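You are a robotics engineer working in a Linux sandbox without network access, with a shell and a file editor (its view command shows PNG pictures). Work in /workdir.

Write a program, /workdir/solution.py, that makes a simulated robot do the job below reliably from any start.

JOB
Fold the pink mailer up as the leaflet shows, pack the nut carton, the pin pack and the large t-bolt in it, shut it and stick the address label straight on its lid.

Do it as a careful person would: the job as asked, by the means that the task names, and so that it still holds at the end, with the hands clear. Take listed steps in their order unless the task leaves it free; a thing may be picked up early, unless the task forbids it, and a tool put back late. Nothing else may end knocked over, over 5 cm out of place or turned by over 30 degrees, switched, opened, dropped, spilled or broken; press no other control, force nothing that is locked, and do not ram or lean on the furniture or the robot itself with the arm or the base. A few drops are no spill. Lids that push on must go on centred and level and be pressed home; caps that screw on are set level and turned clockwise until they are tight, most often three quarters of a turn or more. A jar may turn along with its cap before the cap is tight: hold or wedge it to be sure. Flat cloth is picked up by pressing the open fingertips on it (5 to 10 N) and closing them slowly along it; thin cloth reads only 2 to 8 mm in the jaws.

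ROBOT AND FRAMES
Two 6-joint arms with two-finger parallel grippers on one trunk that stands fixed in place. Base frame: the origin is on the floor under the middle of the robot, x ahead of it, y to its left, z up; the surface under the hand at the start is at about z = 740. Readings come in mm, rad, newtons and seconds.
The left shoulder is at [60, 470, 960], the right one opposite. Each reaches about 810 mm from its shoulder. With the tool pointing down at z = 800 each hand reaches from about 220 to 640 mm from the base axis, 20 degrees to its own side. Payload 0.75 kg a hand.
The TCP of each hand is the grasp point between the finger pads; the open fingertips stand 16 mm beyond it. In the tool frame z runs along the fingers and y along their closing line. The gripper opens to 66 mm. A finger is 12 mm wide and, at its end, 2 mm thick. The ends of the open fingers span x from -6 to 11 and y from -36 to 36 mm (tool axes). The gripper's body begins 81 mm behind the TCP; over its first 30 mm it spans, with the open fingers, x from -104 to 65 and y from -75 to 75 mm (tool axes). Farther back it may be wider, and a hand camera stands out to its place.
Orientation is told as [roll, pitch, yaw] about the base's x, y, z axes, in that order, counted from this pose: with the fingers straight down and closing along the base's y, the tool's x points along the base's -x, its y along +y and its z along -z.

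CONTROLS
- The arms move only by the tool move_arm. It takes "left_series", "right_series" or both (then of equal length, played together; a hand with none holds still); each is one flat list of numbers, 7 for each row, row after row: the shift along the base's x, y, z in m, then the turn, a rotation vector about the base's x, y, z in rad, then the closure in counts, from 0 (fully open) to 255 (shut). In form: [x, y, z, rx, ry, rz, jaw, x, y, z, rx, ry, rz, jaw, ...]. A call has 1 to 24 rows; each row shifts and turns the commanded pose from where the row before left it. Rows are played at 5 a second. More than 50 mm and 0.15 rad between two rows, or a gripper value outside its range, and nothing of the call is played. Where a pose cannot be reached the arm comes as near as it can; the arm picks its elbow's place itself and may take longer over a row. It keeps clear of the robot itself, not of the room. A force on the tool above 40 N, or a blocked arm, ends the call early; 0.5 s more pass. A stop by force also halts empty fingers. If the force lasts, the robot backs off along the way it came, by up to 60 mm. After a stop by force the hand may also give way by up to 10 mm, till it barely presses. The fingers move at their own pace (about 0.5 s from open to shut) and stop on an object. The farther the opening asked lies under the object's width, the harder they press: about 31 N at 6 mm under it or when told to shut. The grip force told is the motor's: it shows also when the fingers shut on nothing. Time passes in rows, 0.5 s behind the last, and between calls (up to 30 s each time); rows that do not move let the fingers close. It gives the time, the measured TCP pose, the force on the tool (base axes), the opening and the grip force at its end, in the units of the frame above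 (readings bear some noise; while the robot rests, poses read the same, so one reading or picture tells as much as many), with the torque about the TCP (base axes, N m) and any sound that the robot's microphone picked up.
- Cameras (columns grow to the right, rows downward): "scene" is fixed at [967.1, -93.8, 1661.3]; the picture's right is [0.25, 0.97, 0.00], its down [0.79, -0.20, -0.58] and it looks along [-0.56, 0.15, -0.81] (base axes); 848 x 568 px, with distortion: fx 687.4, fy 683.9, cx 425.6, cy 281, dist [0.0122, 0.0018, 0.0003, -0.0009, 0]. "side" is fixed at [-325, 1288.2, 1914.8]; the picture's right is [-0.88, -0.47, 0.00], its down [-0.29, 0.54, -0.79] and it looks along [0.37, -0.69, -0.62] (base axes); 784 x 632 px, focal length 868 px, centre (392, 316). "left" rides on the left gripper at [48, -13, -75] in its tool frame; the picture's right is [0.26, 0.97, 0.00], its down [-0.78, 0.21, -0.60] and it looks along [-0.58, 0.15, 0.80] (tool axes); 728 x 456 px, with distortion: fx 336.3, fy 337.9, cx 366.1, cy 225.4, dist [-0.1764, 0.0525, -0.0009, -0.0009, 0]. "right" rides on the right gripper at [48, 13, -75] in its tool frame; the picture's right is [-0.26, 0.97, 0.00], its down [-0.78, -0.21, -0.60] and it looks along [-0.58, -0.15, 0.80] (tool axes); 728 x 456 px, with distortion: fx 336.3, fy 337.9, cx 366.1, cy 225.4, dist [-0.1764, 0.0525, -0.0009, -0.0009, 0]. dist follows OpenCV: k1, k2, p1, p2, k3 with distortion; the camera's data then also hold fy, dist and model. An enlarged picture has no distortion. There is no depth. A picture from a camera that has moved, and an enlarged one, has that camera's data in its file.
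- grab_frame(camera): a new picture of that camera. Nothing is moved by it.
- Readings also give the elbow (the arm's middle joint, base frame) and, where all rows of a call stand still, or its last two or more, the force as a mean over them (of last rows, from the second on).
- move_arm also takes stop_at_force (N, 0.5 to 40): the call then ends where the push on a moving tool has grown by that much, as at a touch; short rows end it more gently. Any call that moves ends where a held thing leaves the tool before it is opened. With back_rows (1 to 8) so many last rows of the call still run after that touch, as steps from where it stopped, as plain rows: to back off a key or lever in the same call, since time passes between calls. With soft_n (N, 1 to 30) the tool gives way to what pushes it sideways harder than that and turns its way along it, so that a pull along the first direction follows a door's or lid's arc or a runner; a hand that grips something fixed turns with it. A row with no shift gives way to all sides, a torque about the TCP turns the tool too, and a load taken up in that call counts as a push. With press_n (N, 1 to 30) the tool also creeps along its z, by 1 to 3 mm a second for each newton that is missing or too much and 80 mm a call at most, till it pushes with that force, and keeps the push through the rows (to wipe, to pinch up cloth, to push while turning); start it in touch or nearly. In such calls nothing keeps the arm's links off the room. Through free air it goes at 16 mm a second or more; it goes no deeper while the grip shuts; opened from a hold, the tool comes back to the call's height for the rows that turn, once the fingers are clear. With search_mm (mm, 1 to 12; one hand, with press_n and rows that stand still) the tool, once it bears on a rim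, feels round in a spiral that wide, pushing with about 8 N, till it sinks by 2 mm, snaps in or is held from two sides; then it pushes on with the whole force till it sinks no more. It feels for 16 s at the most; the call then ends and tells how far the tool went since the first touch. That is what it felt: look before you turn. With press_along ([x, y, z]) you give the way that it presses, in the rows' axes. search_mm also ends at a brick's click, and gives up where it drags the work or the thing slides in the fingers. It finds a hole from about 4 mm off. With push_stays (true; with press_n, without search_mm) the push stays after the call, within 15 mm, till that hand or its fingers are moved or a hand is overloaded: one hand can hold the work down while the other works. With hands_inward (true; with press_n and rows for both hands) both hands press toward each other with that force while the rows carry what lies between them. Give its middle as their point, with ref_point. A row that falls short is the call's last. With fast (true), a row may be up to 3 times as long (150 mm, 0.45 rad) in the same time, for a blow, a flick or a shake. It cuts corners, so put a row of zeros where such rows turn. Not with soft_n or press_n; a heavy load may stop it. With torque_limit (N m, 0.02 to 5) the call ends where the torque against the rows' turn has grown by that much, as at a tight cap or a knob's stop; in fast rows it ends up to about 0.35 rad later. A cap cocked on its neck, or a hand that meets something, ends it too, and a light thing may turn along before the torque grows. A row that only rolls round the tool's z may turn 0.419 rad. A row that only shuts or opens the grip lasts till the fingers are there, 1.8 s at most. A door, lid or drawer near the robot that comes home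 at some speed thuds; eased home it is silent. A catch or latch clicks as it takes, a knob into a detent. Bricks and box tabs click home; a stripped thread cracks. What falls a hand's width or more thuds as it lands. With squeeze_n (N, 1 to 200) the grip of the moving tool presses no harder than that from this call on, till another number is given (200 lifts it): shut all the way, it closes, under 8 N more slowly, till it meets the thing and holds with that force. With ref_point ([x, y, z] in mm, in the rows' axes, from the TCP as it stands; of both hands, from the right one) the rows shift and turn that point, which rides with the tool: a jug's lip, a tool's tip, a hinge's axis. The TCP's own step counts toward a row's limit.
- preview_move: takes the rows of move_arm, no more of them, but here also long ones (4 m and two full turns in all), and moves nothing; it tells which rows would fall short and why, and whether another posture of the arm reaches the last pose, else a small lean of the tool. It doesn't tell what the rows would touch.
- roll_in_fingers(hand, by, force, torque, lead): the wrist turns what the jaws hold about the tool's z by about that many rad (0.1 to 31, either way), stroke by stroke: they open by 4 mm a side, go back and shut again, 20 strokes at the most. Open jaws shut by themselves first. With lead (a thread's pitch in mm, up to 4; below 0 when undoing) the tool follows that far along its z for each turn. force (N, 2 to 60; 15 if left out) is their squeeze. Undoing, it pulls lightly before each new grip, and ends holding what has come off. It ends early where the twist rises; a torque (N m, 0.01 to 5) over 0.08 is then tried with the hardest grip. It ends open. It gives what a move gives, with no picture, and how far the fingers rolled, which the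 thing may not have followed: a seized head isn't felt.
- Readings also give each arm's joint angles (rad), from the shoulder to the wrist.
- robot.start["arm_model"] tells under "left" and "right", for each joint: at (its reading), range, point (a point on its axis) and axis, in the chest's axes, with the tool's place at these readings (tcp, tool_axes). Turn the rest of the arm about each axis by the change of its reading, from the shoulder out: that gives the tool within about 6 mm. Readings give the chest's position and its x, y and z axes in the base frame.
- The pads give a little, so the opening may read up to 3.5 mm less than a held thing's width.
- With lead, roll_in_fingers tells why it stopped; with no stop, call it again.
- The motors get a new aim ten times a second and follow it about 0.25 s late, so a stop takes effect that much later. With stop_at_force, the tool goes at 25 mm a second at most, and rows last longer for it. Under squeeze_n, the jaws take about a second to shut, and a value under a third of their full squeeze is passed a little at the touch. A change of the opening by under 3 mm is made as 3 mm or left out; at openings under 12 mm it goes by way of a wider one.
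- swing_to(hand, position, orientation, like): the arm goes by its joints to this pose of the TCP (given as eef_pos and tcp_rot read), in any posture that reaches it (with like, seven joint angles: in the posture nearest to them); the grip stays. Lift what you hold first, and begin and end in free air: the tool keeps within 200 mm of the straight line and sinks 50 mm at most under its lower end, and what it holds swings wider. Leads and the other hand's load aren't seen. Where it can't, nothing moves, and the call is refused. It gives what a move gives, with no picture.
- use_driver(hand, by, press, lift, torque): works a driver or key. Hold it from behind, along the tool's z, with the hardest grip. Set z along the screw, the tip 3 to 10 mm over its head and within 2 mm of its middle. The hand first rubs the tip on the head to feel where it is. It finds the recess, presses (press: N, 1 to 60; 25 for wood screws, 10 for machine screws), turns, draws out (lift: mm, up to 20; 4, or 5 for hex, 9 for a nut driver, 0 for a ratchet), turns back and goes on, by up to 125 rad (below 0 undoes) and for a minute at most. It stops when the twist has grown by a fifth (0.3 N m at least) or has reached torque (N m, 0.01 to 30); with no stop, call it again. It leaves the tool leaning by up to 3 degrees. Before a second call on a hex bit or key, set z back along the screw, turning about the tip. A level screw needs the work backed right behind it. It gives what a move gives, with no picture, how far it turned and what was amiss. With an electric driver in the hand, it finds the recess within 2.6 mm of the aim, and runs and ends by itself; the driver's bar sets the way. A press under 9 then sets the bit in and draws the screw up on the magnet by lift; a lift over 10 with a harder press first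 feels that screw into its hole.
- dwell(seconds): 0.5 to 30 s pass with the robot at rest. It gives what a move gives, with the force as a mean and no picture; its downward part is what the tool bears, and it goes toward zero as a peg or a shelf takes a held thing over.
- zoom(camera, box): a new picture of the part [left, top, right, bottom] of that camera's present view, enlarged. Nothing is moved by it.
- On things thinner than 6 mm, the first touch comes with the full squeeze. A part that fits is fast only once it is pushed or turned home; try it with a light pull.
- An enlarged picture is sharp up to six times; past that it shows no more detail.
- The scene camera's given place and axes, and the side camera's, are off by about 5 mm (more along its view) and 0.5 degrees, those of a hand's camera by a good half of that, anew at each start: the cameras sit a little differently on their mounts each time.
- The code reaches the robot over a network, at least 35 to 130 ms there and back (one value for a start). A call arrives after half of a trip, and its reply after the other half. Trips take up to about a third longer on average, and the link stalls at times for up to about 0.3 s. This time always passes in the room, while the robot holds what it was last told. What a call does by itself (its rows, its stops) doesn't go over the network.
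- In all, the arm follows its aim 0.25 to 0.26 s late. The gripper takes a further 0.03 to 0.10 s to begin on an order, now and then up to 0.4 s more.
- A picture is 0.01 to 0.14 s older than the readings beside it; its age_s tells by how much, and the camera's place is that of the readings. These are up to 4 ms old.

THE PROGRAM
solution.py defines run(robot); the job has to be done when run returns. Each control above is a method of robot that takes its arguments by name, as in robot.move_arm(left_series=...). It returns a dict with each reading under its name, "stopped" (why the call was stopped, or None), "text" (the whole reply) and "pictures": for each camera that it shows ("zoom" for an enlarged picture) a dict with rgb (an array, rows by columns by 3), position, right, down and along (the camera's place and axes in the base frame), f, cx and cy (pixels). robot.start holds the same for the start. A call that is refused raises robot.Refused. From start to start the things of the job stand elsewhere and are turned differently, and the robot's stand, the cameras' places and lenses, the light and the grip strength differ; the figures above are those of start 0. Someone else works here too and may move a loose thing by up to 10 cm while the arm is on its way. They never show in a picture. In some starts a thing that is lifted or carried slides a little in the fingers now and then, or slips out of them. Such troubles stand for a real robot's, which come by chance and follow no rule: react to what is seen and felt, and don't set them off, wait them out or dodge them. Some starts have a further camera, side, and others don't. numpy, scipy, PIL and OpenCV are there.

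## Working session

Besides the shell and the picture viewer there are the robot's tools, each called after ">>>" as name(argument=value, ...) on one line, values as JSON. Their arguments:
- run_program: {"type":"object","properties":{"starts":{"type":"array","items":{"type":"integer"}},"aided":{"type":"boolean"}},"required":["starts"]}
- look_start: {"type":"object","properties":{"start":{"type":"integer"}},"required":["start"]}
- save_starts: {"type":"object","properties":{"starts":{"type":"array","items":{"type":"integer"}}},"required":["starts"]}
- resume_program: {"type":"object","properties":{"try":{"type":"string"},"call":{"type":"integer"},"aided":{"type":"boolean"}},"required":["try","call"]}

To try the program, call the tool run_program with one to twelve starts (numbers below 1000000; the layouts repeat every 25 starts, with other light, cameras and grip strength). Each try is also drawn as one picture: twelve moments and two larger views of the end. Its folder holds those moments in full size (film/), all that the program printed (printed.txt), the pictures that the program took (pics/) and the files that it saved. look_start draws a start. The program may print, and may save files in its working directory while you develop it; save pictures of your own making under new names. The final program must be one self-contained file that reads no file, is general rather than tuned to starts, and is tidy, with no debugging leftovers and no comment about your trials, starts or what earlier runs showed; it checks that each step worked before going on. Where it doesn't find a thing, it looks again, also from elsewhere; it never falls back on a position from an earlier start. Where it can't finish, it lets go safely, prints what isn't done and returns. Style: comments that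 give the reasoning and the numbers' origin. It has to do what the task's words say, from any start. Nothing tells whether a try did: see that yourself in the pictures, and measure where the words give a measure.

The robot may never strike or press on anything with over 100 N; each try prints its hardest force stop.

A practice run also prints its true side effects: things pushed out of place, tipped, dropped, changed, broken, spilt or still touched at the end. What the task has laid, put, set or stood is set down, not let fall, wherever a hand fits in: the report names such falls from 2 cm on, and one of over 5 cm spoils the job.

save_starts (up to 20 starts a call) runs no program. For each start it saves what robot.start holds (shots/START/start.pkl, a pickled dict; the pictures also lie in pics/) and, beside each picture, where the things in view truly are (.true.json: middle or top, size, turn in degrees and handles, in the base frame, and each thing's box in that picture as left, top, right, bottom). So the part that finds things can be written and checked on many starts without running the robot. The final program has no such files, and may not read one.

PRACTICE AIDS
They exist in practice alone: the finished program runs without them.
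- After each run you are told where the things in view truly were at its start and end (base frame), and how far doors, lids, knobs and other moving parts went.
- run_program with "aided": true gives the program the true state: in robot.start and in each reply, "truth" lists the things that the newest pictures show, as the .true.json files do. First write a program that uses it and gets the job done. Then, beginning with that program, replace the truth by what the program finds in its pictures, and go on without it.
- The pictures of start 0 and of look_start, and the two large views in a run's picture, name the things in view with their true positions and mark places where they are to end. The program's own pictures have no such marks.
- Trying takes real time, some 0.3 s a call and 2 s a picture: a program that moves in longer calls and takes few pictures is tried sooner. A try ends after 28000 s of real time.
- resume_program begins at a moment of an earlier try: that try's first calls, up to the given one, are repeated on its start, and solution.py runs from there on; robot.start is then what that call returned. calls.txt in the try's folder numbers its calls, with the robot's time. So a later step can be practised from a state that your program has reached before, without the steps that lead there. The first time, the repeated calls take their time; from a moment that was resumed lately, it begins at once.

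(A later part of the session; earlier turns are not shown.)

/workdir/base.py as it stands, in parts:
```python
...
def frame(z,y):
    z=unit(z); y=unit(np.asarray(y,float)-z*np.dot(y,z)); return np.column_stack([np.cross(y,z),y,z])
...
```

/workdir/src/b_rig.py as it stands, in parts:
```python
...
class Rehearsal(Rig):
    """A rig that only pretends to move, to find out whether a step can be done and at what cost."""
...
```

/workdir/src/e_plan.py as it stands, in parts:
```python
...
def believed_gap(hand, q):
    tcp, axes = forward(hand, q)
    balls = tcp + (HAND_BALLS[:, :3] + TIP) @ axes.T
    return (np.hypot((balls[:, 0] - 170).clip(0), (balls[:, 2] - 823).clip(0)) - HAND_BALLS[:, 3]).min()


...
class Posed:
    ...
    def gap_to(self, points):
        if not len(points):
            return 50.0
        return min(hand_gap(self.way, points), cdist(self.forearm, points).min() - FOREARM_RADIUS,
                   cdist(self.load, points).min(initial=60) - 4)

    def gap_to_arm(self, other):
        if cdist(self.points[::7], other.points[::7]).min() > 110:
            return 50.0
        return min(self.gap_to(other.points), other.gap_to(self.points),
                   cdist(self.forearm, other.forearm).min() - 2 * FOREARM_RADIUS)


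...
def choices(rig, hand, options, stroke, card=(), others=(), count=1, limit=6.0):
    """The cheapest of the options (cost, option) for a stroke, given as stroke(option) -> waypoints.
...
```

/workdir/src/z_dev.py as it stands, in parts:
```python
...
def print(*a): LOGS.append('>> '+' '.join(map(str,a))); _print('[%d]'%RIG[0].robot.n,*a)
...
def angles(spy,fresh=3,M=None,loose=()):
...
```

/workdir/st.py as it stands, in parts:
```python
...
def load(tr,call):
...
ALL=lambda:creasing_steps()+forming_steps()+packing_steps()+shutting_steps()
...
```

```bash
cd /workdir; cat src/g_pack.py src/h_label.py
```

```text
# ---------------------------------------------------------------------------------------------
# Packing and shutting.
# ---------------------------------------------------------------------------------------------
def seen_again(rig, hand, thing, frame):
    """The frame of a thing that should lie just under a hand. It may have been moved meanwhile."""
    if not rig.real:
        return frame
    seen, share = refine(thing, [view_from(rig, hand)], frame)
    rig.check(share > 0.25 and np.linalg.norm(seen.origin - frame.origin) < 9 and abs(seen.yaw - frame.yaw) < 0.2,
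              f'the {thing.name} is not where it should be')
    return seen


def pack(rig, mailer, item):
    """Takes an item from where it lies into the box."""
    lies = locate(rig, mailer, item, 'left') if rig.real else rig.room.frames.get(item)
    if lies and not in_box(mailer, lies.origin):
        room = rig.room.without(item)
        try:
            rig.room = room.without(BOARD)
            carry(rig, mailer, item, lies)
        finally:
            rig.room = room.having(item, lies)
    rig.room = rig.room.without(item)


def carry(rig, mailer, item, lies):
    def grip(frame, swing, opening):
        axes = axes_across(frame.way(0, 1, 0), *swing)
        return Way(frame(item.balance, 0, 3 + 5.5 * abs(axes[2, 0])), axes, jaw_for(item.waist + opening))

    def goal(spin):
        return Frame(*mailer.frame(2, item.place, 0)[:2], mailer.frame.yaw + spin, TABLE + CARD)

    def stroke(option):
        take, put = grip(lies, option[0], 22), grip(goal(option[1]), option[0], 6)
        return [backed_off(take, 45), take, backed_off(take, 65), backed_off(put, 80), backed_off(put, 40), put]

    def check_grip():
        rig.check(-5 < arm.opening - item.waist < 3, f'the {item.name} is not in the fingers')

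    card = mailer.cloud()
    hand, plan = best_hand(rig, SIDE, [(cost, (swing, spin)) for cost, swing in swings(0.6, 0.1) for spin in (0, np.pi)],
                           stroke, card, item.name)
    arm, (swing, spin) = rig[hand], plan.option
    go_home(rig, other_hand(hand), card)
    travel(rig, hand, plan.poses[0].q, plan.poses[0].way.jaw, card)
    lies = seen_again(rig, hand, item, lies)
    take, put = grip(lies, swing, 22), grip(goal(spin), swing, 6)
    rig.move({hand: backed_off(take, 20)}, step=15, squeeze_n=item.squeeze)
    rig.settle([hand], 1.2, 2)
    rig.move({hand: [take] + [Way(jaw=SHUT)] * 8}, step=8, free=False)
    check_grip()
    arm.load = (lies(item.rims) - take.tip) @ take.axes
    rig.move({hand: [Way(take.tip + by * UP) for by in (10, 65)]}, step=14)
    check_grip()
    travel(rig, hand, plan.poses[3].q, card=card)
    rig.settle([hand], 1.5, 2)
    check_grip()
    rig.move({hand: Way(put.tip + 8 * UP)}, step=14)
    rig.settle([hand], 1.5, 1)
    rig.move({hand: [Way(put.tip - 0.5 * UP)] * 2 + [Way(jaw=put.jaw)] * 6}, step=3, free=False)
    arm.load = NO_LOAD
    rig.move({hand: backed_off(put, 80)}, step=14)
    seen_again(rig, hand, item, goal(spin))


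class LidPinch(Pinch):
    """Holds the upright lid from the side, across the crease of a wing."""
    force = 6

    def __init__(self, mailer, side):
        super().__init__(mailer, 'lid', [(u, 58 * SIDE[side]) for u in (172, 160)], 36, [side + ' wing', 'back'])
        self.outward = mailer.frame.way(0, SIDE[side], 0)

    def options(self, hand):
        return [(0.15 * i + (abs(lean) - 1.1) ** 2, (spot, (lean, flip))) for i, spot in enumerate(self.spots)
                for lean in (-1.5, -1.3, -1.1, -0.9, 0.9, 1.1, 1.3, 1.5) for flip in (1, -1)]

    def stroke(self, hand, option):
        way = super().stroke(hand, option)[-1]
        return [Way(way.tip + by * self.outward, way.axes, way.jaw) for by in (85, 55, 25, 0)]

    def release(self, rig, hand):
        let_go(rig, hand, self.opening, 85 * self.outward)


def wall_pinch(mailer, side):
    """A hold on a finished side wall."""
    s = SIDE[side]
    return Pinch(mailer, side + ' outer', [(u, s * (85.5 + 32)) for u in (-25, -10, -35)], 26,
                 [side + part for part in (' top', ' inner', ' front ear', ' back ear')], mailer.frame(-10, 55 * s, 0))


def fold_on_lid(rig, hand, mailer, name, places, radius, hold, end, seconds):
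    """Folds the flap or a wing of the upright lid. Both fingers start behind it; the front one takes
    it round, and the back one stays behind the lid to squeeze against."""
    _, point, out, _ = PANELS[name]
    axes = mailer.placing('lid')[0]
    outward, inward, start = axes @ vec(*out, 0), axes[:, 2], mailer.angles[name]

    def ways(option):
        place, swing, flip = option
        origin = mailer.point('lid', flat(place))
        tool = tool_axes(-turn(swing * inward) @ outward, flip * inward)

        def way(angle, clear=0.0):
            ray, back = (outward * np.cos(rad(a)) + inward * np.sin(rad(a)) for a in (angle, angle - 90))
            tip = origin + radius * ray + (np.interp(angle, (60, 120), (2.5, CARD / 2)) + clear) * back
            opening = max((tip - origin) @ inward, 0) + np.interp(angle, (90, 130, 175), (20, 4, CARD / 2))
            return Way(tip - inward * opening / 2, tool, jaw_for(opening))

        near, left = way(start, 10), way(0.5 * end, 12)
        enter = [Way(near.tip + 45 * outward, tool, near.jaw), near]
        leave = [way(a, 2) for a in np.linspace(end, 0.6 * end, 4)] + [left, Way(left.tip + 40 * outward, tool, left.jaw)]
        return enter, [way(a) for a in np.linspace(start, end, 13)], leave

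    def stroke(option):
        enter, fold, leave = ways(option)
        return [enter[0], *fold[::3], leave[-1]]

    options = [(0.15 * i + swing ** 2, (place, swing, flip)) for i, place in enumerate(places)
               for swing in np.arange(-0.8, 0.81, 0.2) for flip in (1, -1)]
    enter, fold, leave = ways(with_holder(rig, [hand], mailer, name, options, stroke, hold, (0, 90), ['lid'])[1])
    rig.move({hand: enter[1]}, step=15, squeeze_n=15)
    rig.settle([hand], 2, 1)
    rig.move({hand: fold + [Way()] * int(2 + 5 * seconds)}, step=12, free=False)
    rig.move({hand: leave}, step=16, free=False)
    hold.release(rig, other_hand(hand))


def on_lid(mailer, angle, reach, v):
    """A point on the outside of the lid. A push on the lid leans the back wall in by a degree."""
    return mailer.bent({'back': 91, 'lid': angle}).point('lid', (111.5 + reach, v, 0))


def lid_options():
    return [(abs(v) / 40 + 2 * cost, (v, swing)) for v in (-15, 0, 15) for cost, swing in swings(0.6)]


def lower_lid(rig, mailer):
    """Pushes the lid down so far that it stays half shut, with its wings in the box."""
    def ways(option):
        v, swing = option
        axes = axes_across(mailer.frame.way(1, 0, 0), *swing)
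        # Sliding down the lid, the fingers also press the box on the table, which keeps it in place.
        return [finger_way(on_lid(mailer, a, np.interp(a, (0, 45), (90, 68)), v) + mailer.frame.way(3, 0, 0), axes, 0, 0)
                for a in np.linspace(mailer.angles['lid'] - 8, 74, 10)]

    def stroke(option):
        way = ways(option)
        return [backed_off(way[0], 50), *way[::3], backed_off(way[-1], 80)]

    hand, plan = best_hand(rig, SIDE, lid_options(), stroke, (), 'lid')
    way = ways(plan.option)
    go_home(rig, other_hand(hand), mailer.cloud())
    travel(rig, hand, plan.poses[0].q, SHUT, mailer.cloud())
    rig.move({hand: way[0]}, step=15)
    rig.move({hand: way[1:] + [Way()] * 20}, step=10, free=False)
    rig.move({hand: backed_off(way[-1], 80)}, step=15)


class Backstop:
    """Shut fingertips behind the back wall, which keep the box from sliding away."""
    touched = ['back', 'lid']

    def __init__(self, mailer):
        self.mailer = mailer

    def options(self, hand):
        return [(abs(v) / 100 + (lean - 0.6) ** 2 + (back - 0.3) ** 2, (v, lean, back, roll)) for v in (0, 15)
                for lean in (0.4, 0.7, 1.0) for back in (-0.1, 0.1, 0.3) for roll in np.arange(4) * np.pi / 2]

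    def stroke(self, hand, option):
        v, lean, back, roll = option
        s, frame = SIDE[hand], self.mailer.frame
        body = frame.way(np.sin(back), s * np.cos(back) * np.sin(lean), np.cos(back) * np.cos(lean))
        axes = tool_axes(-body, frame.way(1, 0, 0)) @ about_z(roll)
        way = Way(frame(68, s * v, 49), axes, SHUT)
        # It is the flank of the fingers that meets the wall's upper edge.
        way.tip -= frame.way(hand_gap(way, frame([(53.5, s * (v + by), 58) for by in range(0, 70, 3)])), 0, 0)
        return [Way(way.tip + frame.way(*by), axes, SHUT) for by in ((15, 0, 45), (12, 0, 0), (0, 0, 0))]

    def take(self, rig, hand, way):
        rig.move({hand: Way(way.tip + self.mailer.frame.way(7, 0, 0))}, step=15)
        rig.settle([hand], 1.5, 1)
        rig.move({hand: way}, step=4, rest=1)

    def release(self, rig, hand):
        rig.move({hand: [Way(rig[hand].goal.tip + self.mailer.frame.way(15, 0, up)) for up in (0, 45)]}, step=15)


def shut_lid(rig, mailer):
    """The back finger lowers the lid while the front one bends the flap in till it is past the front wall."""
    lid, flap = mailer.angles['lid'], mailer.angles['flap']

    def ways(option):
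        v, (sideways, flip) = option

        def pressing(angle, reach, tilt, opening=66, push=0):
            closing = mailer.frame.way(np.cos(rad(tilt)), 0, np.sin(rad(tilt)))
            return finger_way(on_lid(mailer, angle, reach, v), axes_across(closing, sideways, flip), flip, opening,
                              push=-push * UP)

        def tucking(angle, bend, reach, radius):
            bent = mailer.bent({'back': 91, 'lid': angle, 'flap': bend})
            push = np.interp(bend, (flap, 110), (0, 3)) * bent.placing('flap')[0][:, 2]
            return pair_way(on_lid(mailer, angle, reach, v), bent.point('flap', (215.5 + radius, v, 0)), sideways, flip, push=push)

        high = min(lid + 2, 50)
        tuck = [tucking(*at) for at in ((lid, flap - 8, 78, 35), (high, 85, 76, 38), (high, 105, 73, 38), (high + 4, 124, 70, 37),
                                        (60, 124, 70, 35), (68, 116, 69, 30))]
        press = [pressing(69, 71, 15, 56), pressing(77, 78, 8), pressing(84, 86, 3), pressing(89, 90, 2),
                 pressing(89, 90, 2, push=8)]
        return tuck, press

    def stroke(option):
        tuck, press = ways(option)
        return [backed_off(tuck[0], 45), *tuck[::3], press[-1], backed_off(press[-1], 40)]

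    hold = Backstop(mailer)
    hand, option = with_holder(rig, SIDE, mailer, 'lid', lid_options(), stroke, hold, (lid, 90), list(PANELS)[1:])
    tuck, press = ways(option)
    rig.move({hand: backed_off(tuck[0], 8)}, step=15, squeeze_n=8)
    rig.settle([hand], 1.5, 2)
    rig.move({hand: tuck}, step=10, free=False)
    rig.move({hand: press}, step=8, free=False)
    rig.wait(5)
    rig.move({hand: backed_off(press[-2], 40)}, step=8)
    hold.release(rig, other_hand(hand))


# ---------------------------------------------------------------------------------------------
# The label. Its frame lies at the middle of the free end, with x toward the feeder.
# ---------------------------------------------------------------------------------------------
LABEL_LENGTH, LABEL_WIDTH, LABEL_LEVEL, GRIP_DEPTH = 80.0, 60.0, 815.0, 10.0


def label_axes(frame, pitch, swing):
    return axes_across(frame.way(np.sin(pitch), 0, np.cos(pitch)), *swing)


def lower_finger_way(frame, pitch, swing, x, z, opening, order=None):
    """The waypoint that has the tip of the finger under the label at x and z of the frame."""
    axes = label_axes(frame, pitch, swing)
    return Way(frame(x, 0, z) + swing[1] * axes[:, 1] * opening / 2, axes, jaw_for(opening if order is None else order))


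def taking_ways(label, pitch, swing):
    """The lower finger lifts the free end till it lies along the finger; then the upper one closes."""
    into, across = vec(np.cos(pitch), -np.sin(pitch)), vec(np.sin(pitch), np.cos(pitch))

    def way(edge, opening=50):
        return lower_finger_way(label, pitch, swing, *(edge + GRIP_DEPTH * into), opening)

    arc = [20 * vec(1 - np.cos(a), np.sin(a)) for a in np.linspace(0, 0.8 * pitch, 6)]
    come = [way(vec(-10, 50)), way(vec(-10, 0)), way(-3 * across)]
    close = [way(arc[-1], opening) for opening in (36, 22, 10, 0)] + [Way(jaw=SHUT)] * 5
    peel = [way(arc[-1] + by, 0) for by in ((5, 12), (18, 38), (30, 62), (26, 105))]
    return come, [way(edge) for edge in arc], close, peel


def label_place(mailer):
    """Where the label is to lie on the lid: 22 mm right of the middle, as the leaflet shows."""
    return Frame(*mailer.frame(-LABEL_LENGTH / 2, -22, 0)[:2], mailer.frame.yaw, TABLE + 58.5)


def laying_ways(place, last, swing):
    """The far end of the label is set on the lid and the rest rolled down from there, the hand ending
    at the pitch `last`. The opened fingers then draw back from under the near end."""
    def way(slope, tilt, clear=0.0, opening=0, back=0.0):
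        chord = (LABEL_LENGTH - GRIP_DEPTH) * (1 - 0.07 * (tilt - slope) ** 2 * min(slope / 0.35, 1))
        return lower_finger_way(place, tilt, swing, LABEL_LENGTH - chord * np.cos(slope) - back, chord * np.sin(slope) + clear, opening)

    start = max(last, 0.9)
    come = [way(start + 0.05, start, clear) for clear in (50, 6)]
    lay = [way(s, np.interp(s, (0.3, start), (last, start))) for s in np.linspace(start + 0.05, 0.07, 12)]
    leave = [way(0.07, last, 0, opening) for opening in (4, 8, 12, 16, 16, 16)]
    return come, lay, leave + [way(0.07, last, clear, 16, back) for back, clear in ((6, 0), (14, 1), (22, 5), (24, 20))]


def stick_label(rig, mailer):
    hand, card, place = 'right', mailer.cloud(), label_place(mailer)
    feeder = locate(rig, mailer, FEEDER, hand) if rig.real else rig.room.frames[FEEDER]

    def taking(option):
        come, lift, close, peel = taking_ways(Frame(*feeder.origin[:2], feeder.yaw, LABEL_LEVEL), *option)
        return [come[0], come[1], lift[-1], close[3], peel[-1]]

    def laying(option):
        come, lay, leave = laying_ways(place, *option)
        return [come[0], *lay[::4], lay[-1], leave[-2], backed_off(leave[-1], 30)]

    def lay_plan(take):
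        return choose(rig, hand, [(abs(last - 0.7), (last, take.option[1])) for last in np.arange(0.6, 1.3, 0.1)], laying, limit=9)

    room = rig.room
    try:
        # The fingers come close to the feeder's front, so there only its top counts.
        rig.room = room.having(FEEDER, Frame(*feeder(16, 0, 0)[:2], feeder.yaw, TABLE - 14))
        takes = [take for flip in (1, -1) for take in choices(
            rig, hand, [(2 * (pitch - 0.7) + cost, (pitch, swing)) for pitch in np.arange(0.7, 1.41, 0.1)
                        for cost, swing in swings(0.6) if swing[1] == flip], taking, card, count=4, limit=9)]
    finally:
        rig.room = room
    plans = [(take, lay) for take, lay in zip(takes, map(lay_plan, takes)) if lay]
    if not plans:
        raise Trouble('the hands cannot get at the label')
    take, lay = min(plans, key=lambda both: both[0].cost + both[1].cost)
    rig.cost = max(rig.cost, lay.cost)
    go_home(rig, 'left', card)
    travel(rig, hand, take.poses[0].q, take.poses[0].way.jaw, card)
    come, lift, close, peel = taking_ways(Frame(*feeder.origin[:2], feeder.yaw, LABEL_LEVEL), *take.option)
    rig.move({hand: come[1]}, step=12, squeeze_n=12)
    rig.settle([hand], 1.2, 2)
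    rig.move({hand: come[2:] + lift}, step=4)
    rig.move({hand: close}, step=4)
    rig.move({hand: peel}, step=6, free=False)
    rig[hand].load = np.array([(x, 0, z) for x in (-30, 0, 30) for z in (0, 35, 70)], float)
    come, down, leave = laying_ways(place, *lay.option)
    travel(rig, hand, lay.poses[0].q, card=card)
    rig.move({hand: come[1]}, step=12)
    rig.settle([hand], 1.2, 2)
    rig.move({hand: down}, step=5)
    rig[hand].load = NO_LOAD
    rig.move({hand: leave}, step=4)
    rig.move({hand: backed_off(leave[-1], 30)})


def press_label(rig, mailer):
    """Dabs the label down all over, from the end that was laid first."""
    place = label_place(mailer)
    spots = [place(x, y * (-1) ** i, -2) for i, x in enumerate((70, 50, 30, 10)) for y in (-19, 0, 19)]

    def ways(option):
        swing, yaw = option
        return [finger_way(point, axes_across(place.way(np.cos(yaw), np.sin(yaw), 0), *swing), 0, 0) for point in spots]

    def stroke(option):
        way = ways(option)
        return [backed_off(way[0], 40), way[2], way[-1], backed_off(way[-1], 40)]

    hand, plan = best_hand(rig, SIDE, [(cost, (swing, yaw)) for cost, swing in swings(0.6) for yaw in (0, 0.8, 1.6, 2.4)],
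                           stroke, (), 'label')
    go_home(rig, other_hand(hand), mailer.cloud())
    travel(rig, hand, plan.poses[0].q, SHUT, mailer.cloud())
    for way in ways(plan.option):
        rig.move({hand: [backed_off(way, 10), way, *[Way(push=-7 * UP)] * 3, Way(), backed_off(way, 10)]}, step=8, free=False)
    rig.move({hand: plan.poses[-1].way})
```

```bash
cd /workdir; cat src/z_dev.py feas.py lib.py
```

```text
# ------------------------------------------------------------------ DEV ONLY
import pickle, time, sys
np.set_printoptions(precision=1, suppress=True, linewidth=200)
class Spy:
    def __init__(s, robot):
        s._r=robot; s.start=robot.start; s.Refused=robot.Refused; s.n=0; s.truth={}; s.t=0; s._truth(robot.start)
    def _truth(s,r):
        for t in r.get('truth') or []: s.truth[t['name'].replace('pink mailer ','')]=dict(t,call=s.n)
    def __getattr__(s,name):
        f=getattr(s._r,name)
        def g(**k):
            r=f(**k); s.n+=1; s._truth(r); s.t=r.get('time_s',s.t); s.last=r
            for l in r['text'].split('\n'):
                if any(x in l for x in('short','stopped','sound','hear','click','thud','slip','left the')): LOG('   ! call',s.n,l[:130])
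            return r
        return g
LOGS=[]; STEPS=[]; STATES={}; DEV=dict(snap=(),stop=None,echo=False,mm=150,cams=('scene',),keep=False); CAMS={}; RIG=[]
def LOG(*a):
    LOGS.append(' '.join(map(str,a)))
    if DEV['echo']: _print(*a)
_print=print
def print(*a): LOGS.append('>> '+' '.join(map(str,a))); _print('[%d]'%RIG[0].robot.n,*a)
TN={'front':'front wall','back':'back wall','lid':'lid','flap':'tuck flap'}
for _s in SIDE: TN.update({_s+' front ear':_s+' front ear',_s+' back ear':_s+' back ear',_s+' outer':_s+' outer wall',_s+' top':_s+' wall top',_s+' inner':_s+' inner wall',_s+' wing':_s+' lid wing'})
def AB(n): return ''.join(w[0] for w in n.split()) if ' ' in n else n
def true_frame(spy): m=spy.truth['pink mailer']; return Frame(*m['centre'][:2],rad(m['yaw']+90))
def angles(spy,fresh=3,M=None,loose=()):
    if 'pink mailer' not in spy.truth: return ' '.join('%s=%d'%(AB(k),M.angles[k]) for k in loose)
    m=spy.truth['pink mailer']; out='true (%d %d %d) t%s'%(*m['centre'][:2],m['yaw']+90,m['tilt'])
    for k,n in TN.items():
        t=spy.truth.get(n); t=t['now'] if t and t['call']>spy.n-fresh else None
        if M is None:
            if t is not None and abs(t)>1.5 and (abs(t-90)>2.6 or k in('lid','flap')): out+=' %s=%d'%(AB(k),t)
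        elif k in loose or (t is not None and abs(t-M.angles[k])>3.5): out+=' %s=%d/%s'%(AB(k),M.angles[k],'?' if t is None else int(t))
    return out
def err(rig,h):
    a=rig[h]; p,R=a.pose(); return '%s dP %s F %s op %.1f'%(h[0],p-a.goal.tip,a.force.round(),a.opening)
def snap(rig,name,point,mm,cams):
    spy=rig.robot
    for cam in cams:
        if cam in SIDE: rgb=spy.grab_frame(camera=cam)['pictures'][cam]['rgb']
        elif cam in CAMS:
            c=Camera(CAMS[cam]); u=c.project(point); h=mm*c.focal[0]/((point-c.place)@c.axes[:,2]); H,W=c.rgb.shape[:2]; w=h*W/H
            l=np.clip(u[0]-w,0,W-2*w);t=np.clip(u[1]-h,0,H-2*h)
            rgb=spy.zoom(camera=cam,box=[int(x) for x in(l,t,l+2*w,t+2*h)])['pictures']['zoom']['rgb']
        else: continue
        cv2.imwrite('s_%04d_%s_%s.jpg'%(spy.n,name,cam),rgb[...,::-1])
THINGS={t.name:t for t in(BOARD,FEEDER,*ITEMS)}
def fr(f): return (*f.origin[:2],f.yaw,f.origin[2])
def save(rig,M):
    STATES[rig.robot.n]=pickle.dumps(dict(n=rig.robot.n,arms={h:{k:(dict(v.__dict__) if isinstance(v,Way) else v) for k,v in a.__dict__.items() if k!='eye'} for h,a in rig.arms.items()},
        M=(fr(M.frame),M.angles),frames={t.name:fr(f) for t,f in rig.room.frames.items()},clutter=np.packbits(rig.room.clutter),done=[s.what for s in STEPS if s.finished],cams={k:dict(v,rgb=np.zeros(v['rgb'].shape[:2]+(0,),'u1')) for k,v in CAMS.items()}))
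class Stop(Exception): pass
def wrap_(name,after):
    f=globals()[name]
    def g(rig,*a,**k):
        r=f(rig,*a,**k)
        if rig.real: after(rig,r,sys._getframe(1).f_code.co_name,*a,**k)
        return r
    globals()[name]=g
def _survey(rig,M,caller,old,loose,*a):
    LOG('%4d %4.0fs seen (%.1f %.1f %.1f)'%(rig.robot.n,rig.robot.t,*M.frame.origin[:2],np.degrees(M.frame.yaw)),angles(rig.robot,3,M,loose),'sh',SH[-1])
    DEV['M']=M
    if caller in('work_through','run','slide_to'): save(rig,M)
wrap_('survey',_survey)
SH=[0]; _fit=fit_mailer
def fit_mailer(cams,M,loose):
    r=_fit(cams,M,loose); SH.append([round(float(s.share(r[0])),2) for s in r[1]]); spy=RIG[0].robot
    if DEV['keep'] or min(SH[-1])<.8: pickle.dump(dict(cams=[(c.picture,c.place,c.axes) for c in cams],M=(fr(M.frame),M.angles),loose=loose,truth=spy.truth),open('view_%04d.pkl'%spy.n,'wb'))
    return r
_o=lambda c:(np.round(np.hstack(c.option),2).tolist(),round(float(c.cost),1))
wrap_('best_hand',lambda rig,r,c,hands,o,s,card,what,*a,**k:LOG('     plan',what,r[0][0],_o(r[1])))
wrap_('best_pair',lambda rig,r,c,hands,f,s,what,*a:LOG('     plan',what,r[0][0],_o(r[1]),_o(r[2])))
wrap_('best_place',lambda rig,r,c,M,steps:LOG('  PLACE',r.origin[:2].round(),round(np.degrees(r.yaw))))
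def _loc(rig,F,c,M,th,*a,**k):
    t=rig.robot.truth.get({'board':'sample board','label':'address label'}.get(th.name,th.name)); P=F(40,0,0) if th is FEEDER else F.origin
    LOG('%4d located'%rig.robot.n,th.name,P,round(np.degrees(F.yaw)),t and (t['centre'],t['yaw']+(90 if th is FEEDER else -90),t['tilt']))
wrap_('locate',_loc)
wrap_('seen_again',lambda rig,F,c,h,th,old:_loc(rig,F,c,None,th) or LOG('      shift',old.local(F.origin)))
wrap_('felt_height',lambda rig,r,*a:LOG('       felt %.1f'%r))
_fa=fit_arms
def fit_arms(*a):
    r=_fa(*a); LOG('calibrated',r[1].round(),r[0].origin,'%.1f'%np.degrees(r[0].yaw)); return r
_si=Step.__init__
def _init(s,what,acts,*a,**k):
    def w(act):
        def g(rig,M):
            if rig.real:
                if DEV['stop'] and DEV['stop'] in what: raise Stop
                LOG('%4d =='%rig.robot.n,what,s.attempts); DEV['now']=what
            return act(rig,M)
        return g
    _si(s,what,[w(x) for x in acts],*a,**k); STEPS.append(s)
Step.__init__=_init
_mv=Rig.move
def _move(rig,paths,*a,**k):
    try: _mv(rig,paths,*a,**k)
    except Trouble:
        if rig.real:
            f=sys._getframe(1); LOG('   trouble in',f.f_code.co_name,f.f_lineno,*[(err(rig,h),rig[h].pose()[0]) for h in SIDE]); snap(rig,'trouble',rig[list(paths)[0]].pose()[0],150,('scene','side'))
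        raise
    f=sys._getframe(1)
    if rig.real and any(x==f.f_code.co_name or x=='%s:%d'%(f.f_code.co_name,f.f_lineno) for x in DEV['snap']) and DEV.get('in','') in DEV.get('now',''):
        h=list(paths)[0]; snap(rig,f.f_code.co_name,rig[h].pose()[0],DEV['mm'],[h if c=='hand' else c for c in DEV['cams']]); LOG('%4d    '%rig.robot.n,f.f_code.co_name,f.f_lineno,angles(rig.robot,len(DEV['cams'])),err(rig,h))
Rig.move=_move
_ri=Rig.__init__
def _rinit(rig,robot): _ri(rig,robot); RIG.append(rig)
Rig.__init__=_rinit
def restore(robot,st):
    rig=Rig(robot); robot.n=st['n']; CAMS.update(st['cams'])
    for h,d in st['arms'].items():
        for k,v in d.items():
            if k=='goal': w=Way(); w.__dict__.update(v); v=w
            setattr(rig[h],k,v)
    rig.room=Room({THINGS[n]:Frame(*f) for n,f in st['frames'].items()},np.unpackbits(st['clutter']).reshape(CELLS.shape[:2]))
    return rig,Mailer(Frame(*st['M'][0]),st['M'][1])
def resumed(robot):
    rig,M=restore(robot,STATE); stages=[creasing_steps(),forming_steps(),packing_steps(),shutting_steps()]
    for s in STEPS: s.finished=s.what in STATE['done']
    if DEV.get('stay',1):
        bp=best_place; n=[0]
        def first(rig,M,steps):
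            n[0]+=1; return M.frame if n[0]==1 and rehearse(rig,M,steps[0])[1] else bp(rig,M,steps)
        globals()['best_place']=first
    try:
        for steps in stages: M=work_through(rig,M,steps)
    except Trouble as t: print('giving up',t); withdraw(rig)
_run=run
def run(robot):
    robot=Spy(robot); CAMS.update({k:v for k,v in robot.start['pictures'].items() if k not in SIDE}); t=time.process_time()
    try: (DEV.get('run') or (resumed if STATE else _run))(robot)
    except Stop: pass
    finally:
        pickle.dump(STATES,open('states.pkl','wb')); pickle.dump(robot.truth,open('truth.pkl','wb')); open('log.txt','w').write('\n'.join(LOGS)+'\n')
        _print('end: call',robot.n,'t %.0f cpu %.0f'%(robot.t,time.process_time()-t),'retries',[(s.what,s.attempts) for s in STEPS if s.attempts>1],'last',DEV.get('now'))
"""rehearse on stored rooms: feas.py stage layout[:x,y,yaw] ..."""
from lib import *
import sys,time
class Robot:
    def __init__(r):
        d=r.start={}
        for h in SIDE:
            q=vec(.7,0,1.5,0,1.6,.7);p,R=forward(h,q);d.update({h+'_eef_pos':p,h+'_tcp_rot':Rotation.from_matrix(R@DOWN_TOOL).as_euler('xyz'),h+'_joint angles':np.insert(q,2,0),h+'_opening':66,h+'_contact_force':np.zeros(3),h+'_torque':np.zeros(3)})
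ROOMS=pickle.load(open('rooms.pkl','rb'))
def rig_for(s):
    rig=Rig(Robot()); R=ROOMS[s]
    rig.room=Room({th:Frame(*R[th.name],752 if th in ITEMS else 740) for th in(BOARD,FEEDER,*ITEMS)},R['taken']); return rig,Frame(*R['B'])
BOX={**finished_side('left'),**finished_side('right')}
def short(w): return ''.join(x[0] for x in w.split() if x!='the')
def line(rig,M,steps,why=False):
    out=[]
    for st in steps:
        res=[]
        for act in st.acts:
            r=Rehearsal(rig,M.frame)
            try: act(r,M); res.append('%.1f'%r.cost)
            except Trouble as e: res.append('X' if 'get at' in str(e) else 'X(%s)'%str(e)[4:44])
        out.append(short(st.what)+' '+'/'.join(res)); M=M.bent(st.usual)
    return ' | '.join(out)
import lib
if __name__=='__main__':
    stage=sys.argv[1]; steps={'flat':lambda:creasing_steps()+forming_steps(),'pack':packing_steps,'shut':shutting_steps}[stage]()
    for a in sys.argv[2:]:
        s,*p=a.split(':'); rig,B=rig_for(int(s)); M=Mailer(B).bent({} if stage=='flat' else BOX); t=time.time()
        if stage=='shut': rig.room=rig.room.without(*ITEMS)
        if p: x,y,w=eval(p[0]); F=Frame(x,y,rad(w))
        else:
            fr=[Frame(x,y,rad(w)) for x in range(300,421,10) for y in range(-200,101,10) for w in range(-36,37,4)]
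            F=next((f for f in sorted(fr,key=lambda f:((f.origin[0]-380)/45)**2+(f.origin[1]/80)**2+(f.yaw/.3)**2) if route(rig,M,f)),B)
        print(s,'from',B.origin[:2].round(),round(np.degrees(B.yaw)),'at',F.origin[:2],round(np.degrees(F.yaw)),line(rig,Mailer(F,M.angles),steps),'%.0fs'%(time.time()-t),flush=True)
"""exec the sources for offline use"""
import glob,os,pickle,json
import numpy as np
for f in sorted(glob.glob('/workdir/src/[a-y]_*.py')): exec(compile(open(f).read(),f,'exec'))
np.set_printoptions(precision=1,suppress=True,linewidth=170)
def arms_of(tr,call):
    st=pickle.loads(pickle.load(open(glob.glob(f'/workdir/runs/{tr}*/states.pkl')[0],'rb'))[call]); out={}
    for h,d in st['arms'].items():
        a=Arm.__new__(Arm); a.__dict__.update(d); w=Way(); w.__dict__.update(d['goal']); a.goal=w; out[h]=a
    return out,st
```

```bash
cd /workdir; cat > t5.py <<'E'
from st import *
for tr,c in (('055_start1',326),('055_start0',294),('055_start2',389)):
    rig,M=load(tr,c); print(tr,M.frame.origin,np.degrees(M.frame.yaw),{k:int(v) for k,v in M.angles.items() if abs(v)>2})
    for act in (0,1):
        _b=lib.best_hand
        def bh(rig,hands,o,s,card,what,*a,**k):
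            try: r=_b(rig,hands,o,s,card,what,*a,**k)
            except Trouble: print('    X',what,sys._getframe(1).f_code.co_name); raise
            print('   ',what,r[0],np.round(np.hstack(r[1].option),2).tolist(),'%.1f'%r[1].cost); return r
        lib.best_hand=bh; r=Rehearsal(rig,M.frame)
        try: [s for s in ALL() if s.what=='form the box'][0].acts[act](r,M); print('  cost',r.cost)
        except Trouble as e: print('  ',e)
        lib.best_hand=_b
E
python3 t5.py; cat src/d_see.py
```

```text
055_start1 [395.3 -56.6 740. ] 0.54759652245045 {'front': 79, 'back': 43, 'left front ear': 96, 'left back ear': 98, 'left inner': 18, 'right front ear': 91, 'right back ear': 98, 'right inner': 18}
    back left [12, 54, -1] 5.5
    back left [8.91, 54.0, 1.0] 5.6
    right wall right [-0.1, -1.0] 0.8
    front right [60.0, 0.2, 0.0] 0.1
    right wall right [-0.2, 1.0] 6.7
    left wall left [-0.0, -1.0] 0.2
    left wall left [0.1, -1.0] 0.7
  cost 6.712719168601927
    left wall left [-0.0, -1.0] 0.2
    front left [60.0, 0.4, 3.14] 0.2
    left wall left [0.1, -1.0] 1.2
    right wall right [-0.1, -1.0] 0.8
    right wall right [-0.2, 1.0] 6.2
  cost 6.190922712434981
055_start0 [389.6  20.2 740. ] -0.5413223486394523 {'front': 78, 'back': 43, 'left front ear': 97, 'left back ear': 98, 'left inner': 21, 'right front ear': 91, 'right back ear': 96, 'right inner': 16}
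    right wall right [-0.0, 1.0] 6.4
    front right [60.0, 0.4, 0.0] 0.3
    right wall right [-0.0, 1.0] 1.2
    left wall left [0.1, 1.0] 0.8
    left wall left [0.1, -1.0] 2.1
  cost 6.419427972219012
    left wall left [0.1, 1.0] 0.8
    front left [60.0, 0.2, 3.14] 0.2
    left wall left [0.1, -1.0] 2.5
    right wall right [-0.0, 1.0] 6.4
    right wall right [-0.0, 1.0] 0.7
  cost 6.419427972219012
055_start2 [353.9 -20.1 740. ] -4.669626146515238 {'front': 75, 'back': 43, 'left front ear': 91, 'left back ear': 99, 'left inner': 18, 'right front ear': 97, 'right back ear': 99, 'right inner': 19}
    right wall right [-0.0, 1.0] 0.6
    front right [60.0, 0.2, 0.0] 0.4
    right wall right [-0.0, 1.0] 2.1
    left wall left [0.1, -1.0] 3.0
    left wall left [0.1, -1.0] 1.4
  cost 3.0352681301128586
    left wall left [0.1, -1.0] 3.0
    front left [60.0, 0.2, 3.14] 0.3
    left wall left [0.1, -1.0] 1.9
    right wall right [-0.0, 1.0] 0.6
    right wall right [-0.0, 1.0] 1.5
  cost 3.0352681301128586


# ---------------------------------------------------------------------------------------------
# Seeing the mailer: its model is moved and bent till it covers the pink of the pictures and its
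# edges lie on theirs.
# ---------------------------------------------------------------------------------------------
def colours(rgb, blur):
    """Logarithms of brightness, of magenta against green and of blue against red. Shade shifts only
    the first. In any light the second is about 0.37 on the card and 0 or less on all else."""
    r, g, b = np.log(cv2.GaussianBlur(rgb.astype(np.float32), (0, 0), blur) + 6).transpose(2, 0, 1)
    return np.dstack([(r + g + b) / 3, r + b - 2 * g, b - r])


def panel_map():
    """The number of the panel at each millimetre of the blank, counted from u = -130 and v = -220."""
    numbers = np.full((440, 420), -1, np.int16)
    for i, panel in enumerate(PANELS.values()):
        cv2.fillPoly(numbers, [np.round(np.add(panel[3], (130, 220))).astype(np.int32)], i)
    return numbers


def panel_edges(step=4.0):
    """Short pieces of all the panels' outlines: panel number, middle, and half the piece as a vector."""
    pieces = []
    for i, panel in enumerate(PANELS.values()):
        ends = along_lines(panel[3], step)
        half = (np.roll(ends, -1, 0) - ends) / 2
        # The pieces lie on the two faces of the card by turns.
        face = CARD * (np.arange(len(ends)) % 2)
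        pieces.append(np.column_stack([np.full(len(ends), i), ends + half, face, half, 0 * face]))
    pieces = np.vstack(pieces)
    return pieces[:, 0].astype(int), pieces[:, 1:4], pieces[:, 4:]


PANEL_MAP = panel_map()
EDGE_PANEL, EDGE_MIDDLE, EDGE_HALF = panel_edges()
CORNERS = [flat(panel[3]) for panel in PANELS.values()]


class Sight:
    """A picture prepared for comparing with the model of the mailer. Scores are in mm of edge."""

    def __init__(self, camera, near):
        self.camera = camera = camera.plain()
        self.scale = camera.focal[0] / np.linalg.norm(near - camera.place)
        light, magenta, _ = colours(camera.rgb, 1.2).transpose(2, 0, 1)
        # The robot is black, and what it hides counts neither way.
        self.pink = (np.clip((magenta - 0.19) / 0.08, -1, 1) * np.clip((light - 3.3) / 0.9, 0.15, 1))[::2, ::2].copy()
        self.slopes = {}

    def silhouette(self, mailer):
        mask = np.zeros(self.pink.shape, np.uint8)
        corners = self.camera.project(np.vstack([mailer.point(*each) for each in zip(PANELS, CORNERS)]))
        corners = np.round(8 * corners.clip(-3000, 3000)).astype(np.int32)
        for polygon in np.split(corners, np.cumsum([len(c) for c in CORNERS])[:-1]):
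            cv2.fillPoly(mask, [polygon], 1, shift=4)
        return mask

    def overlap(self, mailer):
        """4 square millimetres of pink under the model weigh as much as 1 mm of edge."""
        mask = self.silhouette(mailer)
        return cv2.mean(self.pink, mask)[0] * cv2.countNonZero(mask) / self.scale ** 2

    def share(self, mailer):
        """Of what the model covers and the robot does not hide: 1 if all is pink, -1 if nothing is."""
        under = self.pink[self.silhouette(mailer) > 0]
        return under.sum() / (np.abs(under).sum() + 2000 * self.scale ** 2 / 4 * 0.1)

    def edges(self, mailer, blur):
        """For each piece of edge: the length of it that is in sight, and how sharp an edge lies there (0 to 1)."""
        if blur not in self.slopes:
            c = colours(self.camera.rgb, max(blur * self.scale, 0.7)) * np.float32((1, 1.5, 0.7))
            self.slopes[blur] = [cv2.Sobel(c, -1, *d) * np.float32(max(blur * self.scale, 1) / 8) for d in ((1, 0), (0, 1))]
        axes, origin = map(np.array, zip(*map(mailer.placing, PANELS)))
        middle = origin[EDGE_PANEL] + np.einsum('nij,nj->ni', axes[EDGE_PANEL], EDGE_MIDDLE)
        half = np.einsum('nij,nj->ni', axes[EDGE_PANEL], EDGE_HALF)
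        eye = np.einsum('pi,pij->pj', self.camera.place - origin, axes)[:, None]
        rays = (middle - self.camera.place) @ axes
        reach = (CARD / 2 - eye[..., 2]) / (rays[..., 2] + 1e-9)
        u, v = ((eye[..., k] + reach * rays[..., k] + shift).clip(0, 419).astype(int) for k, shift in ((0, 130.5), (1, 220.5)))
        hidden = ((PANEL_MAP[v, u] == np.arange(len(PANELS))[:, None]) & (reach < 0.9995)).any(0)
        pixels = self.camera.project(middle)
        along = self.camera.project(middle + half) - pixels
        length = np.linalg.norm(along, axis=1) + 1e-6
        c, s = (along / length[:, None]).T[..., None]
        dx, dy = (sample(slope, pixels[None])[0] for slope in self.slopes[blur])
        across, lengthwise = (((dy * c - dx * s) ** 2).sum(1), ((dx * c + dy * s) ** 2).sum(1))
        sharp = np.sqrt(across) / (np.sqrt(across) + 3 * np.sqrt(lengthwise) + 0.08)
        return np.where(hidden | np.isnan(sharp), 0, 2 * length / self.scale), np.nan_to_num(sharp)

    def score(self, mailer, blur):
        length, sharp = self.edges(mailer, blur)
        return 0.25 * self.overlap(mailer) + length @ (sharp - 0.15)


def moved(mailer, x):
    """The mailer shifted by x[0] and x[1] and turned by x[2], which is in mm at a radius of 100 mm."""
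    return Mailer(Frame(*(mailer.frame.origin[:2] + x[:2]), mailer.frame.yaw + x[2] / 100), mailer.angles)


def climb(score, count, step, fine):
    """Where a score of `count` numbers is highest, from zeros on."""
    simplex = step * np.vstack([np.zeros(count), np.eye(count)])
    return minimize(lambda x: -score(x), simplex[0], method='Nelder-Mead',
                    options=dict(initial_simplex=simplex, xatol=fine, fatol=np.inf, maxfev=40 * count)).x


def fit_mailer(cameras, mailer, loose):
    """The mailer as the pictures show it. `loose` gives the range of each angle that is not known."""
    sights = [Sight(camera, mailer.frame(0, 0, 40)) for camera in cameras]

    def score(m, blur):
        return sum(sight.score(m, blur) for sight in sights)

    def scan(m):
        for name, (low, high) in loose.items():
            m = max((m.bent({name: a}) for a in np.arange(low, high + 0.1, 3)), key=lambda m: score(m, 1.6))
        return m

    def cover(m, step):
        return moved(m, climb(lambda x: sum(sight.overlap(moved(m, x)) for sight in sights), 3, step, 1.5))

    def polish(m, blur):
        def varied(x):
            return moved(m, x).bent({name: m.angles[name] + by for name, by in zip(loose, x[3:])})
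        return varied(climb(lambda x: score(varied(x), blur), 3 + len(loose), 1.5 * blur, 0.3))

    # Either it is about where it was, or it has been shifted.
    guesses = scan(mailer), scan(cover(scan(cover(mailer, 20)), 4))
    return polish(max((polish(m, 1.6) for m in guesses), key=lambda m: score(m, 1.6)), 0.8), sights


def rough_blank(cameras):
    """The flat blank, wherever it lies before the robot, and the share of it that is seen pink."""
    sights = [Sight(camera, vec(350, 0, TABLE)) for camera in cameras]

    def overlap(m):
        return sum(sight.overlap(m) for sight in sights)

    guesses = [Mailer(Frame(330, y, yaw)) for y in (-180, 0, 180) for yaw in (-1.2, -0.6, 0, 0.6, 1.2)]
    blank = max((moved(m, climb(lambda x: overlap(moved(m, x)), 3, 30, 3)) for m in guesses), key=overlap)
    return blank.frame, max(sight.share(blank) for sight in sights)
```

```bash
cd /workdir; cat > t6.py <<'E'
from st import *
def explain(tr,c,act,which):
    rig,M=load(tr,c); _b=lib.best_hand; n=[0]
    def bh(rig,hands,o,stroke,card,what,others=(),*a,**k):
        if 'wall' in what:
            n[0]+=1
            if n[0] in which:
                b=choices(rig,hands[0],o,stroke,card,others,4,60); print(tr,what,len(b))
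                for c in b:
                    P=c.poses; I=lambda x:np.array(x).astype(int)
                    print('  ',np.round(np.hstack(c.option),2).tolist(),'%.1f'%c.cost,'q4',I([100*p.q[4] for p in P]),'q3',I([100*p.q[3] for p in P]),'q5',I([100*p.q[5] for p in P]),'\n       room',I([p.gap_to(rig.room.points) for p in P]).min(),'card',I([p.gap_to(card) for p in P]).min(),'arm',I([min([p.gap_to_arm(x) for x in others] or [50]) for p in P]).min(),'bel',int(min(believed_gap(hands[0],p.q) for p in P)))
        return _b(rig,hands,o,stroke,card,what,others,*a,**k)
    lib.best_hand=bh; r=Rehearsal(rig,M.frame)
    try: [s for s in ALL() if s.what=='form the box'][0].acts[act](r,M); print('  cost',r.cost)
    except Trouble as e: print('  ',e)
    lib.best_hand=_b
explain('055_start1',326,1,(4,))
explain('055_start0',294,1,(3,))
E
python3 t6.py
```

```text
055_start1 right wall 4
   [-0.2, 1.0] 6.2 q4 [60 44 43 37 32 30 31 46 63] q3 [ 10  14  16  38  62  65  53  -2 -23] q5 [-264 -269 -252 -269 -292 -295 -283 -227 -207] 
       room 50 card 8 arm 18 bel 70
   [-0.0, -1.0] 20.2 q4 [86 72 71 66 61 60 60 71 84] q3 [22 25 32 48 62 63 57 21  1] q5 [35 30 41 29 16 15 22 59 79] 
       room 50 card -17 arm 18 bel 141
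   [0.1, -1.0] 22.5 q4 [98 84 83 78 74 73 73 82 94] q3 [25 28 36 50 62 63 58 28  9] q5 [31 26 36 26 15 14 20 53 72] 
       room 50 card -18 arm 18 bel 147
   [0.2, -1.0] 22.5 q4 [110  97  96  92  88  87  87  95 106] q3 [27 30 39 52 62 62 58 32 15] q5 [29 24 33 24 15 14 19 48 66] 
       room 50 card -18 arm 18 bel 158
  cost 6.190922712434981
055_start0 right wall 4
   [-0.0, 1.0] 6.4 q4 [ 70  55  88 120 104] q3 [26 33 10 -3  6] q5 [-259 -268 -233 -215 -230] 
       room 1 card 7 arm 50 bel 85
   [-0.1, 1.0] 6.7 q4 [ 58  43  78 112  95] q3 [ 17  25   0 -13  -2] q5 [-250 -259 -224 -209 -223] 
       room 1 card 11 arm 50 bel 75
   [-0.1, -1.0] 7.1 q4 [ 60  45  80 114  96] q3 [ 18  24   1 -12  -1] q5 [ 61  53  87 102  88] 
       room 1 card 3 arm 50 bel 126
   [0.1, 1.0] 7.7 q4 [ 82  67  98 129 114] q3 [32 38 18  4 14] q5 [-265 -274 -240 -220 -236] 
       room 1 card 2 arm 50 bel 96
  cost 6.419427972219012
```

```bash
cd /workdir; cat > t7.py <<'E'
from st import *
_r=lib.roll_side; _s=lib.snap_tabs
for tr,c in (('055_start1',326),('055_start0',294),('055_start2',389)):
    rig,M=load(tr,c); print(tr,M.frame.origin,np.degrees(M.frame.yaw))
    for act in (1,):
        _b=lib.best_hand; n=[0]
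        def sn(*a):
            n[0]+=1; r=_s(*a); return n[0]%2==0
        lib.snap_tabs=sn
        def bh(rig,hands,o,s,card,what,*a,**k):
            try: r=_b(rig,hands,o,s,card,what,*a,**k)
            except Trouble:
                print('    X',what,sys._getframe(2).f_code.co_name)
                b=choices(rig,hands[0],o,s,card,a[0],3,60)
                for c in b:
                    P=c.poses; I=lambda x:np.array(x).astype(int)
                    print('  ',np.round(np.hstack(c.option),2).tolist(),'%.1f'%c.cost,'q4',I([100*p.q[4] for p in P]),'q5',I([100*p.q[5] for p in P]),'\n       room',I([p.gap_to(rig.room.points) for p in P]).min(),'card',I([p.gap_to(card) for p in P]).min(),'arm',I([min([p.gap_to_arm(x) for x in a[0]] or [50]) for p in P]).min())
                raise
            print('   ',what,sys._getframe(2).f_code.co_name,r[0],np.round(np.hstack(r[1].option),2).tolist(),'%.1f'%r[1].cost); return r
        lib.best_hand=bh; r=Rehearsal(rig,M.frame)
        try: [s for s in ALL() if s.what=='form the box'][0].acts[act](r,M); print('  cost',r.cost)
        except Trouble as e: print('  ',e)
        lib.best_hand=_b
E
python3 t7.py; tail -3 runs/055_start*/printed.txt
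```

```text
055_start1 [395.3 -56.6 740. ] 0.54759652245045
    left wall stand_side left [-0.0, -1.0] 0.2
    front close_side left [60.0, 0.4, 3.14] 0.2
    left wall roll_side left [0.1, -1.0] 1.2
    front close_side left [40.0, 0.4, 1.57] 2.3
    X left wall roll_side
   [-0.2, -1.0] 12.6 q4 [ 94  85  85  95  95  96  96 114 132] q5 [-286 -297 -294 -265 -264 -262 -262 -237 -223] 
       room 50 card -6 arm 15
   [-0.0, 1.0] 20.9 q4 [ 69  60  60  71  71  72  72  93 113] q5 [ 32  16  20  58  59  61  61  88 100] 
       room 50 card -17 arm 15
   [-0.1, 1.0] 23.5 q4 [ 82  73  73  84  83  85  85 104 123] q5 [29 16 19 52 53 55 55 81 94] 
       room 50 card -18 arm 15
   the hands cannot get at the left wall
055_start0 [389.6  20.2 740. ] -0.5413223486394523
    left wall stand_side left [0.1, 1.0] 0.8
    front close_side left [60.0, 0.2, 3.14] 0.2
    left wall roll_side left [0.1, -1.0] 2.5
    front close_side left [40.0, 0.4, 1.57] 2.4
    X left wall roll_side
   [-0.0, 1.0] 20.6 q4 [66 57 56 60 60 60 60 74 89] q5 [  4 -14 -11  30  30  34  34  69  87] 
       room 50 card -17 arm 16
   [-0.1, 1.0] 22.8 q4 [78 69 68 73 72 73 73 85 99] q5 [ 5 -9 -7 27 28 30 30 62 80] 
       room 50 card -18 arm 16
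   [-0.2, 1.0] 22.8 q4 [ 92  83  82  87  86  87  87  98 110] q5 [ 6 -5 -3 25 26 28 28 57 74] 
       room 50 card -18 arm 16
   the hands cannot get at the left wall
055_start2 [353.9 -20.1 740. ] -4.669626146515238
    left wall stand_side left [0.1, -1.0] 3.0
    front close_side left [60.0, 0.2, 3.14] 0.3
    left wall roll_side left [0.1, -1.0] 1.9
    front close_side left [40.0, 0.4, 1.57] 2.4
    X left wall roll_side
   [-0.0, 1.0] 20.8 q4 [63 54 53 59 58 59 59 74 91] q5 [  7 -10  -7  34  34  38  38  71  87] 
       room 50 card -17 arm 15
   [-0.1, 1.0] 23.1 q4 [ 75  66  65  71  71  72  72  85 100] q5 [ 7 -6 -4 30 31 33 33 64 80] 
       room 50 card -18 arm 15
   [-0.2, 1.0] 23.1 q4 [ 89  80  79  85  85  85  85  98 112] q5 [ 8 -3 -1 28 28 31 31 58 75] 
       room 50 card -18 arm 15
   the hands cannot get at the left walltail: option used in invalid context -- 3
```

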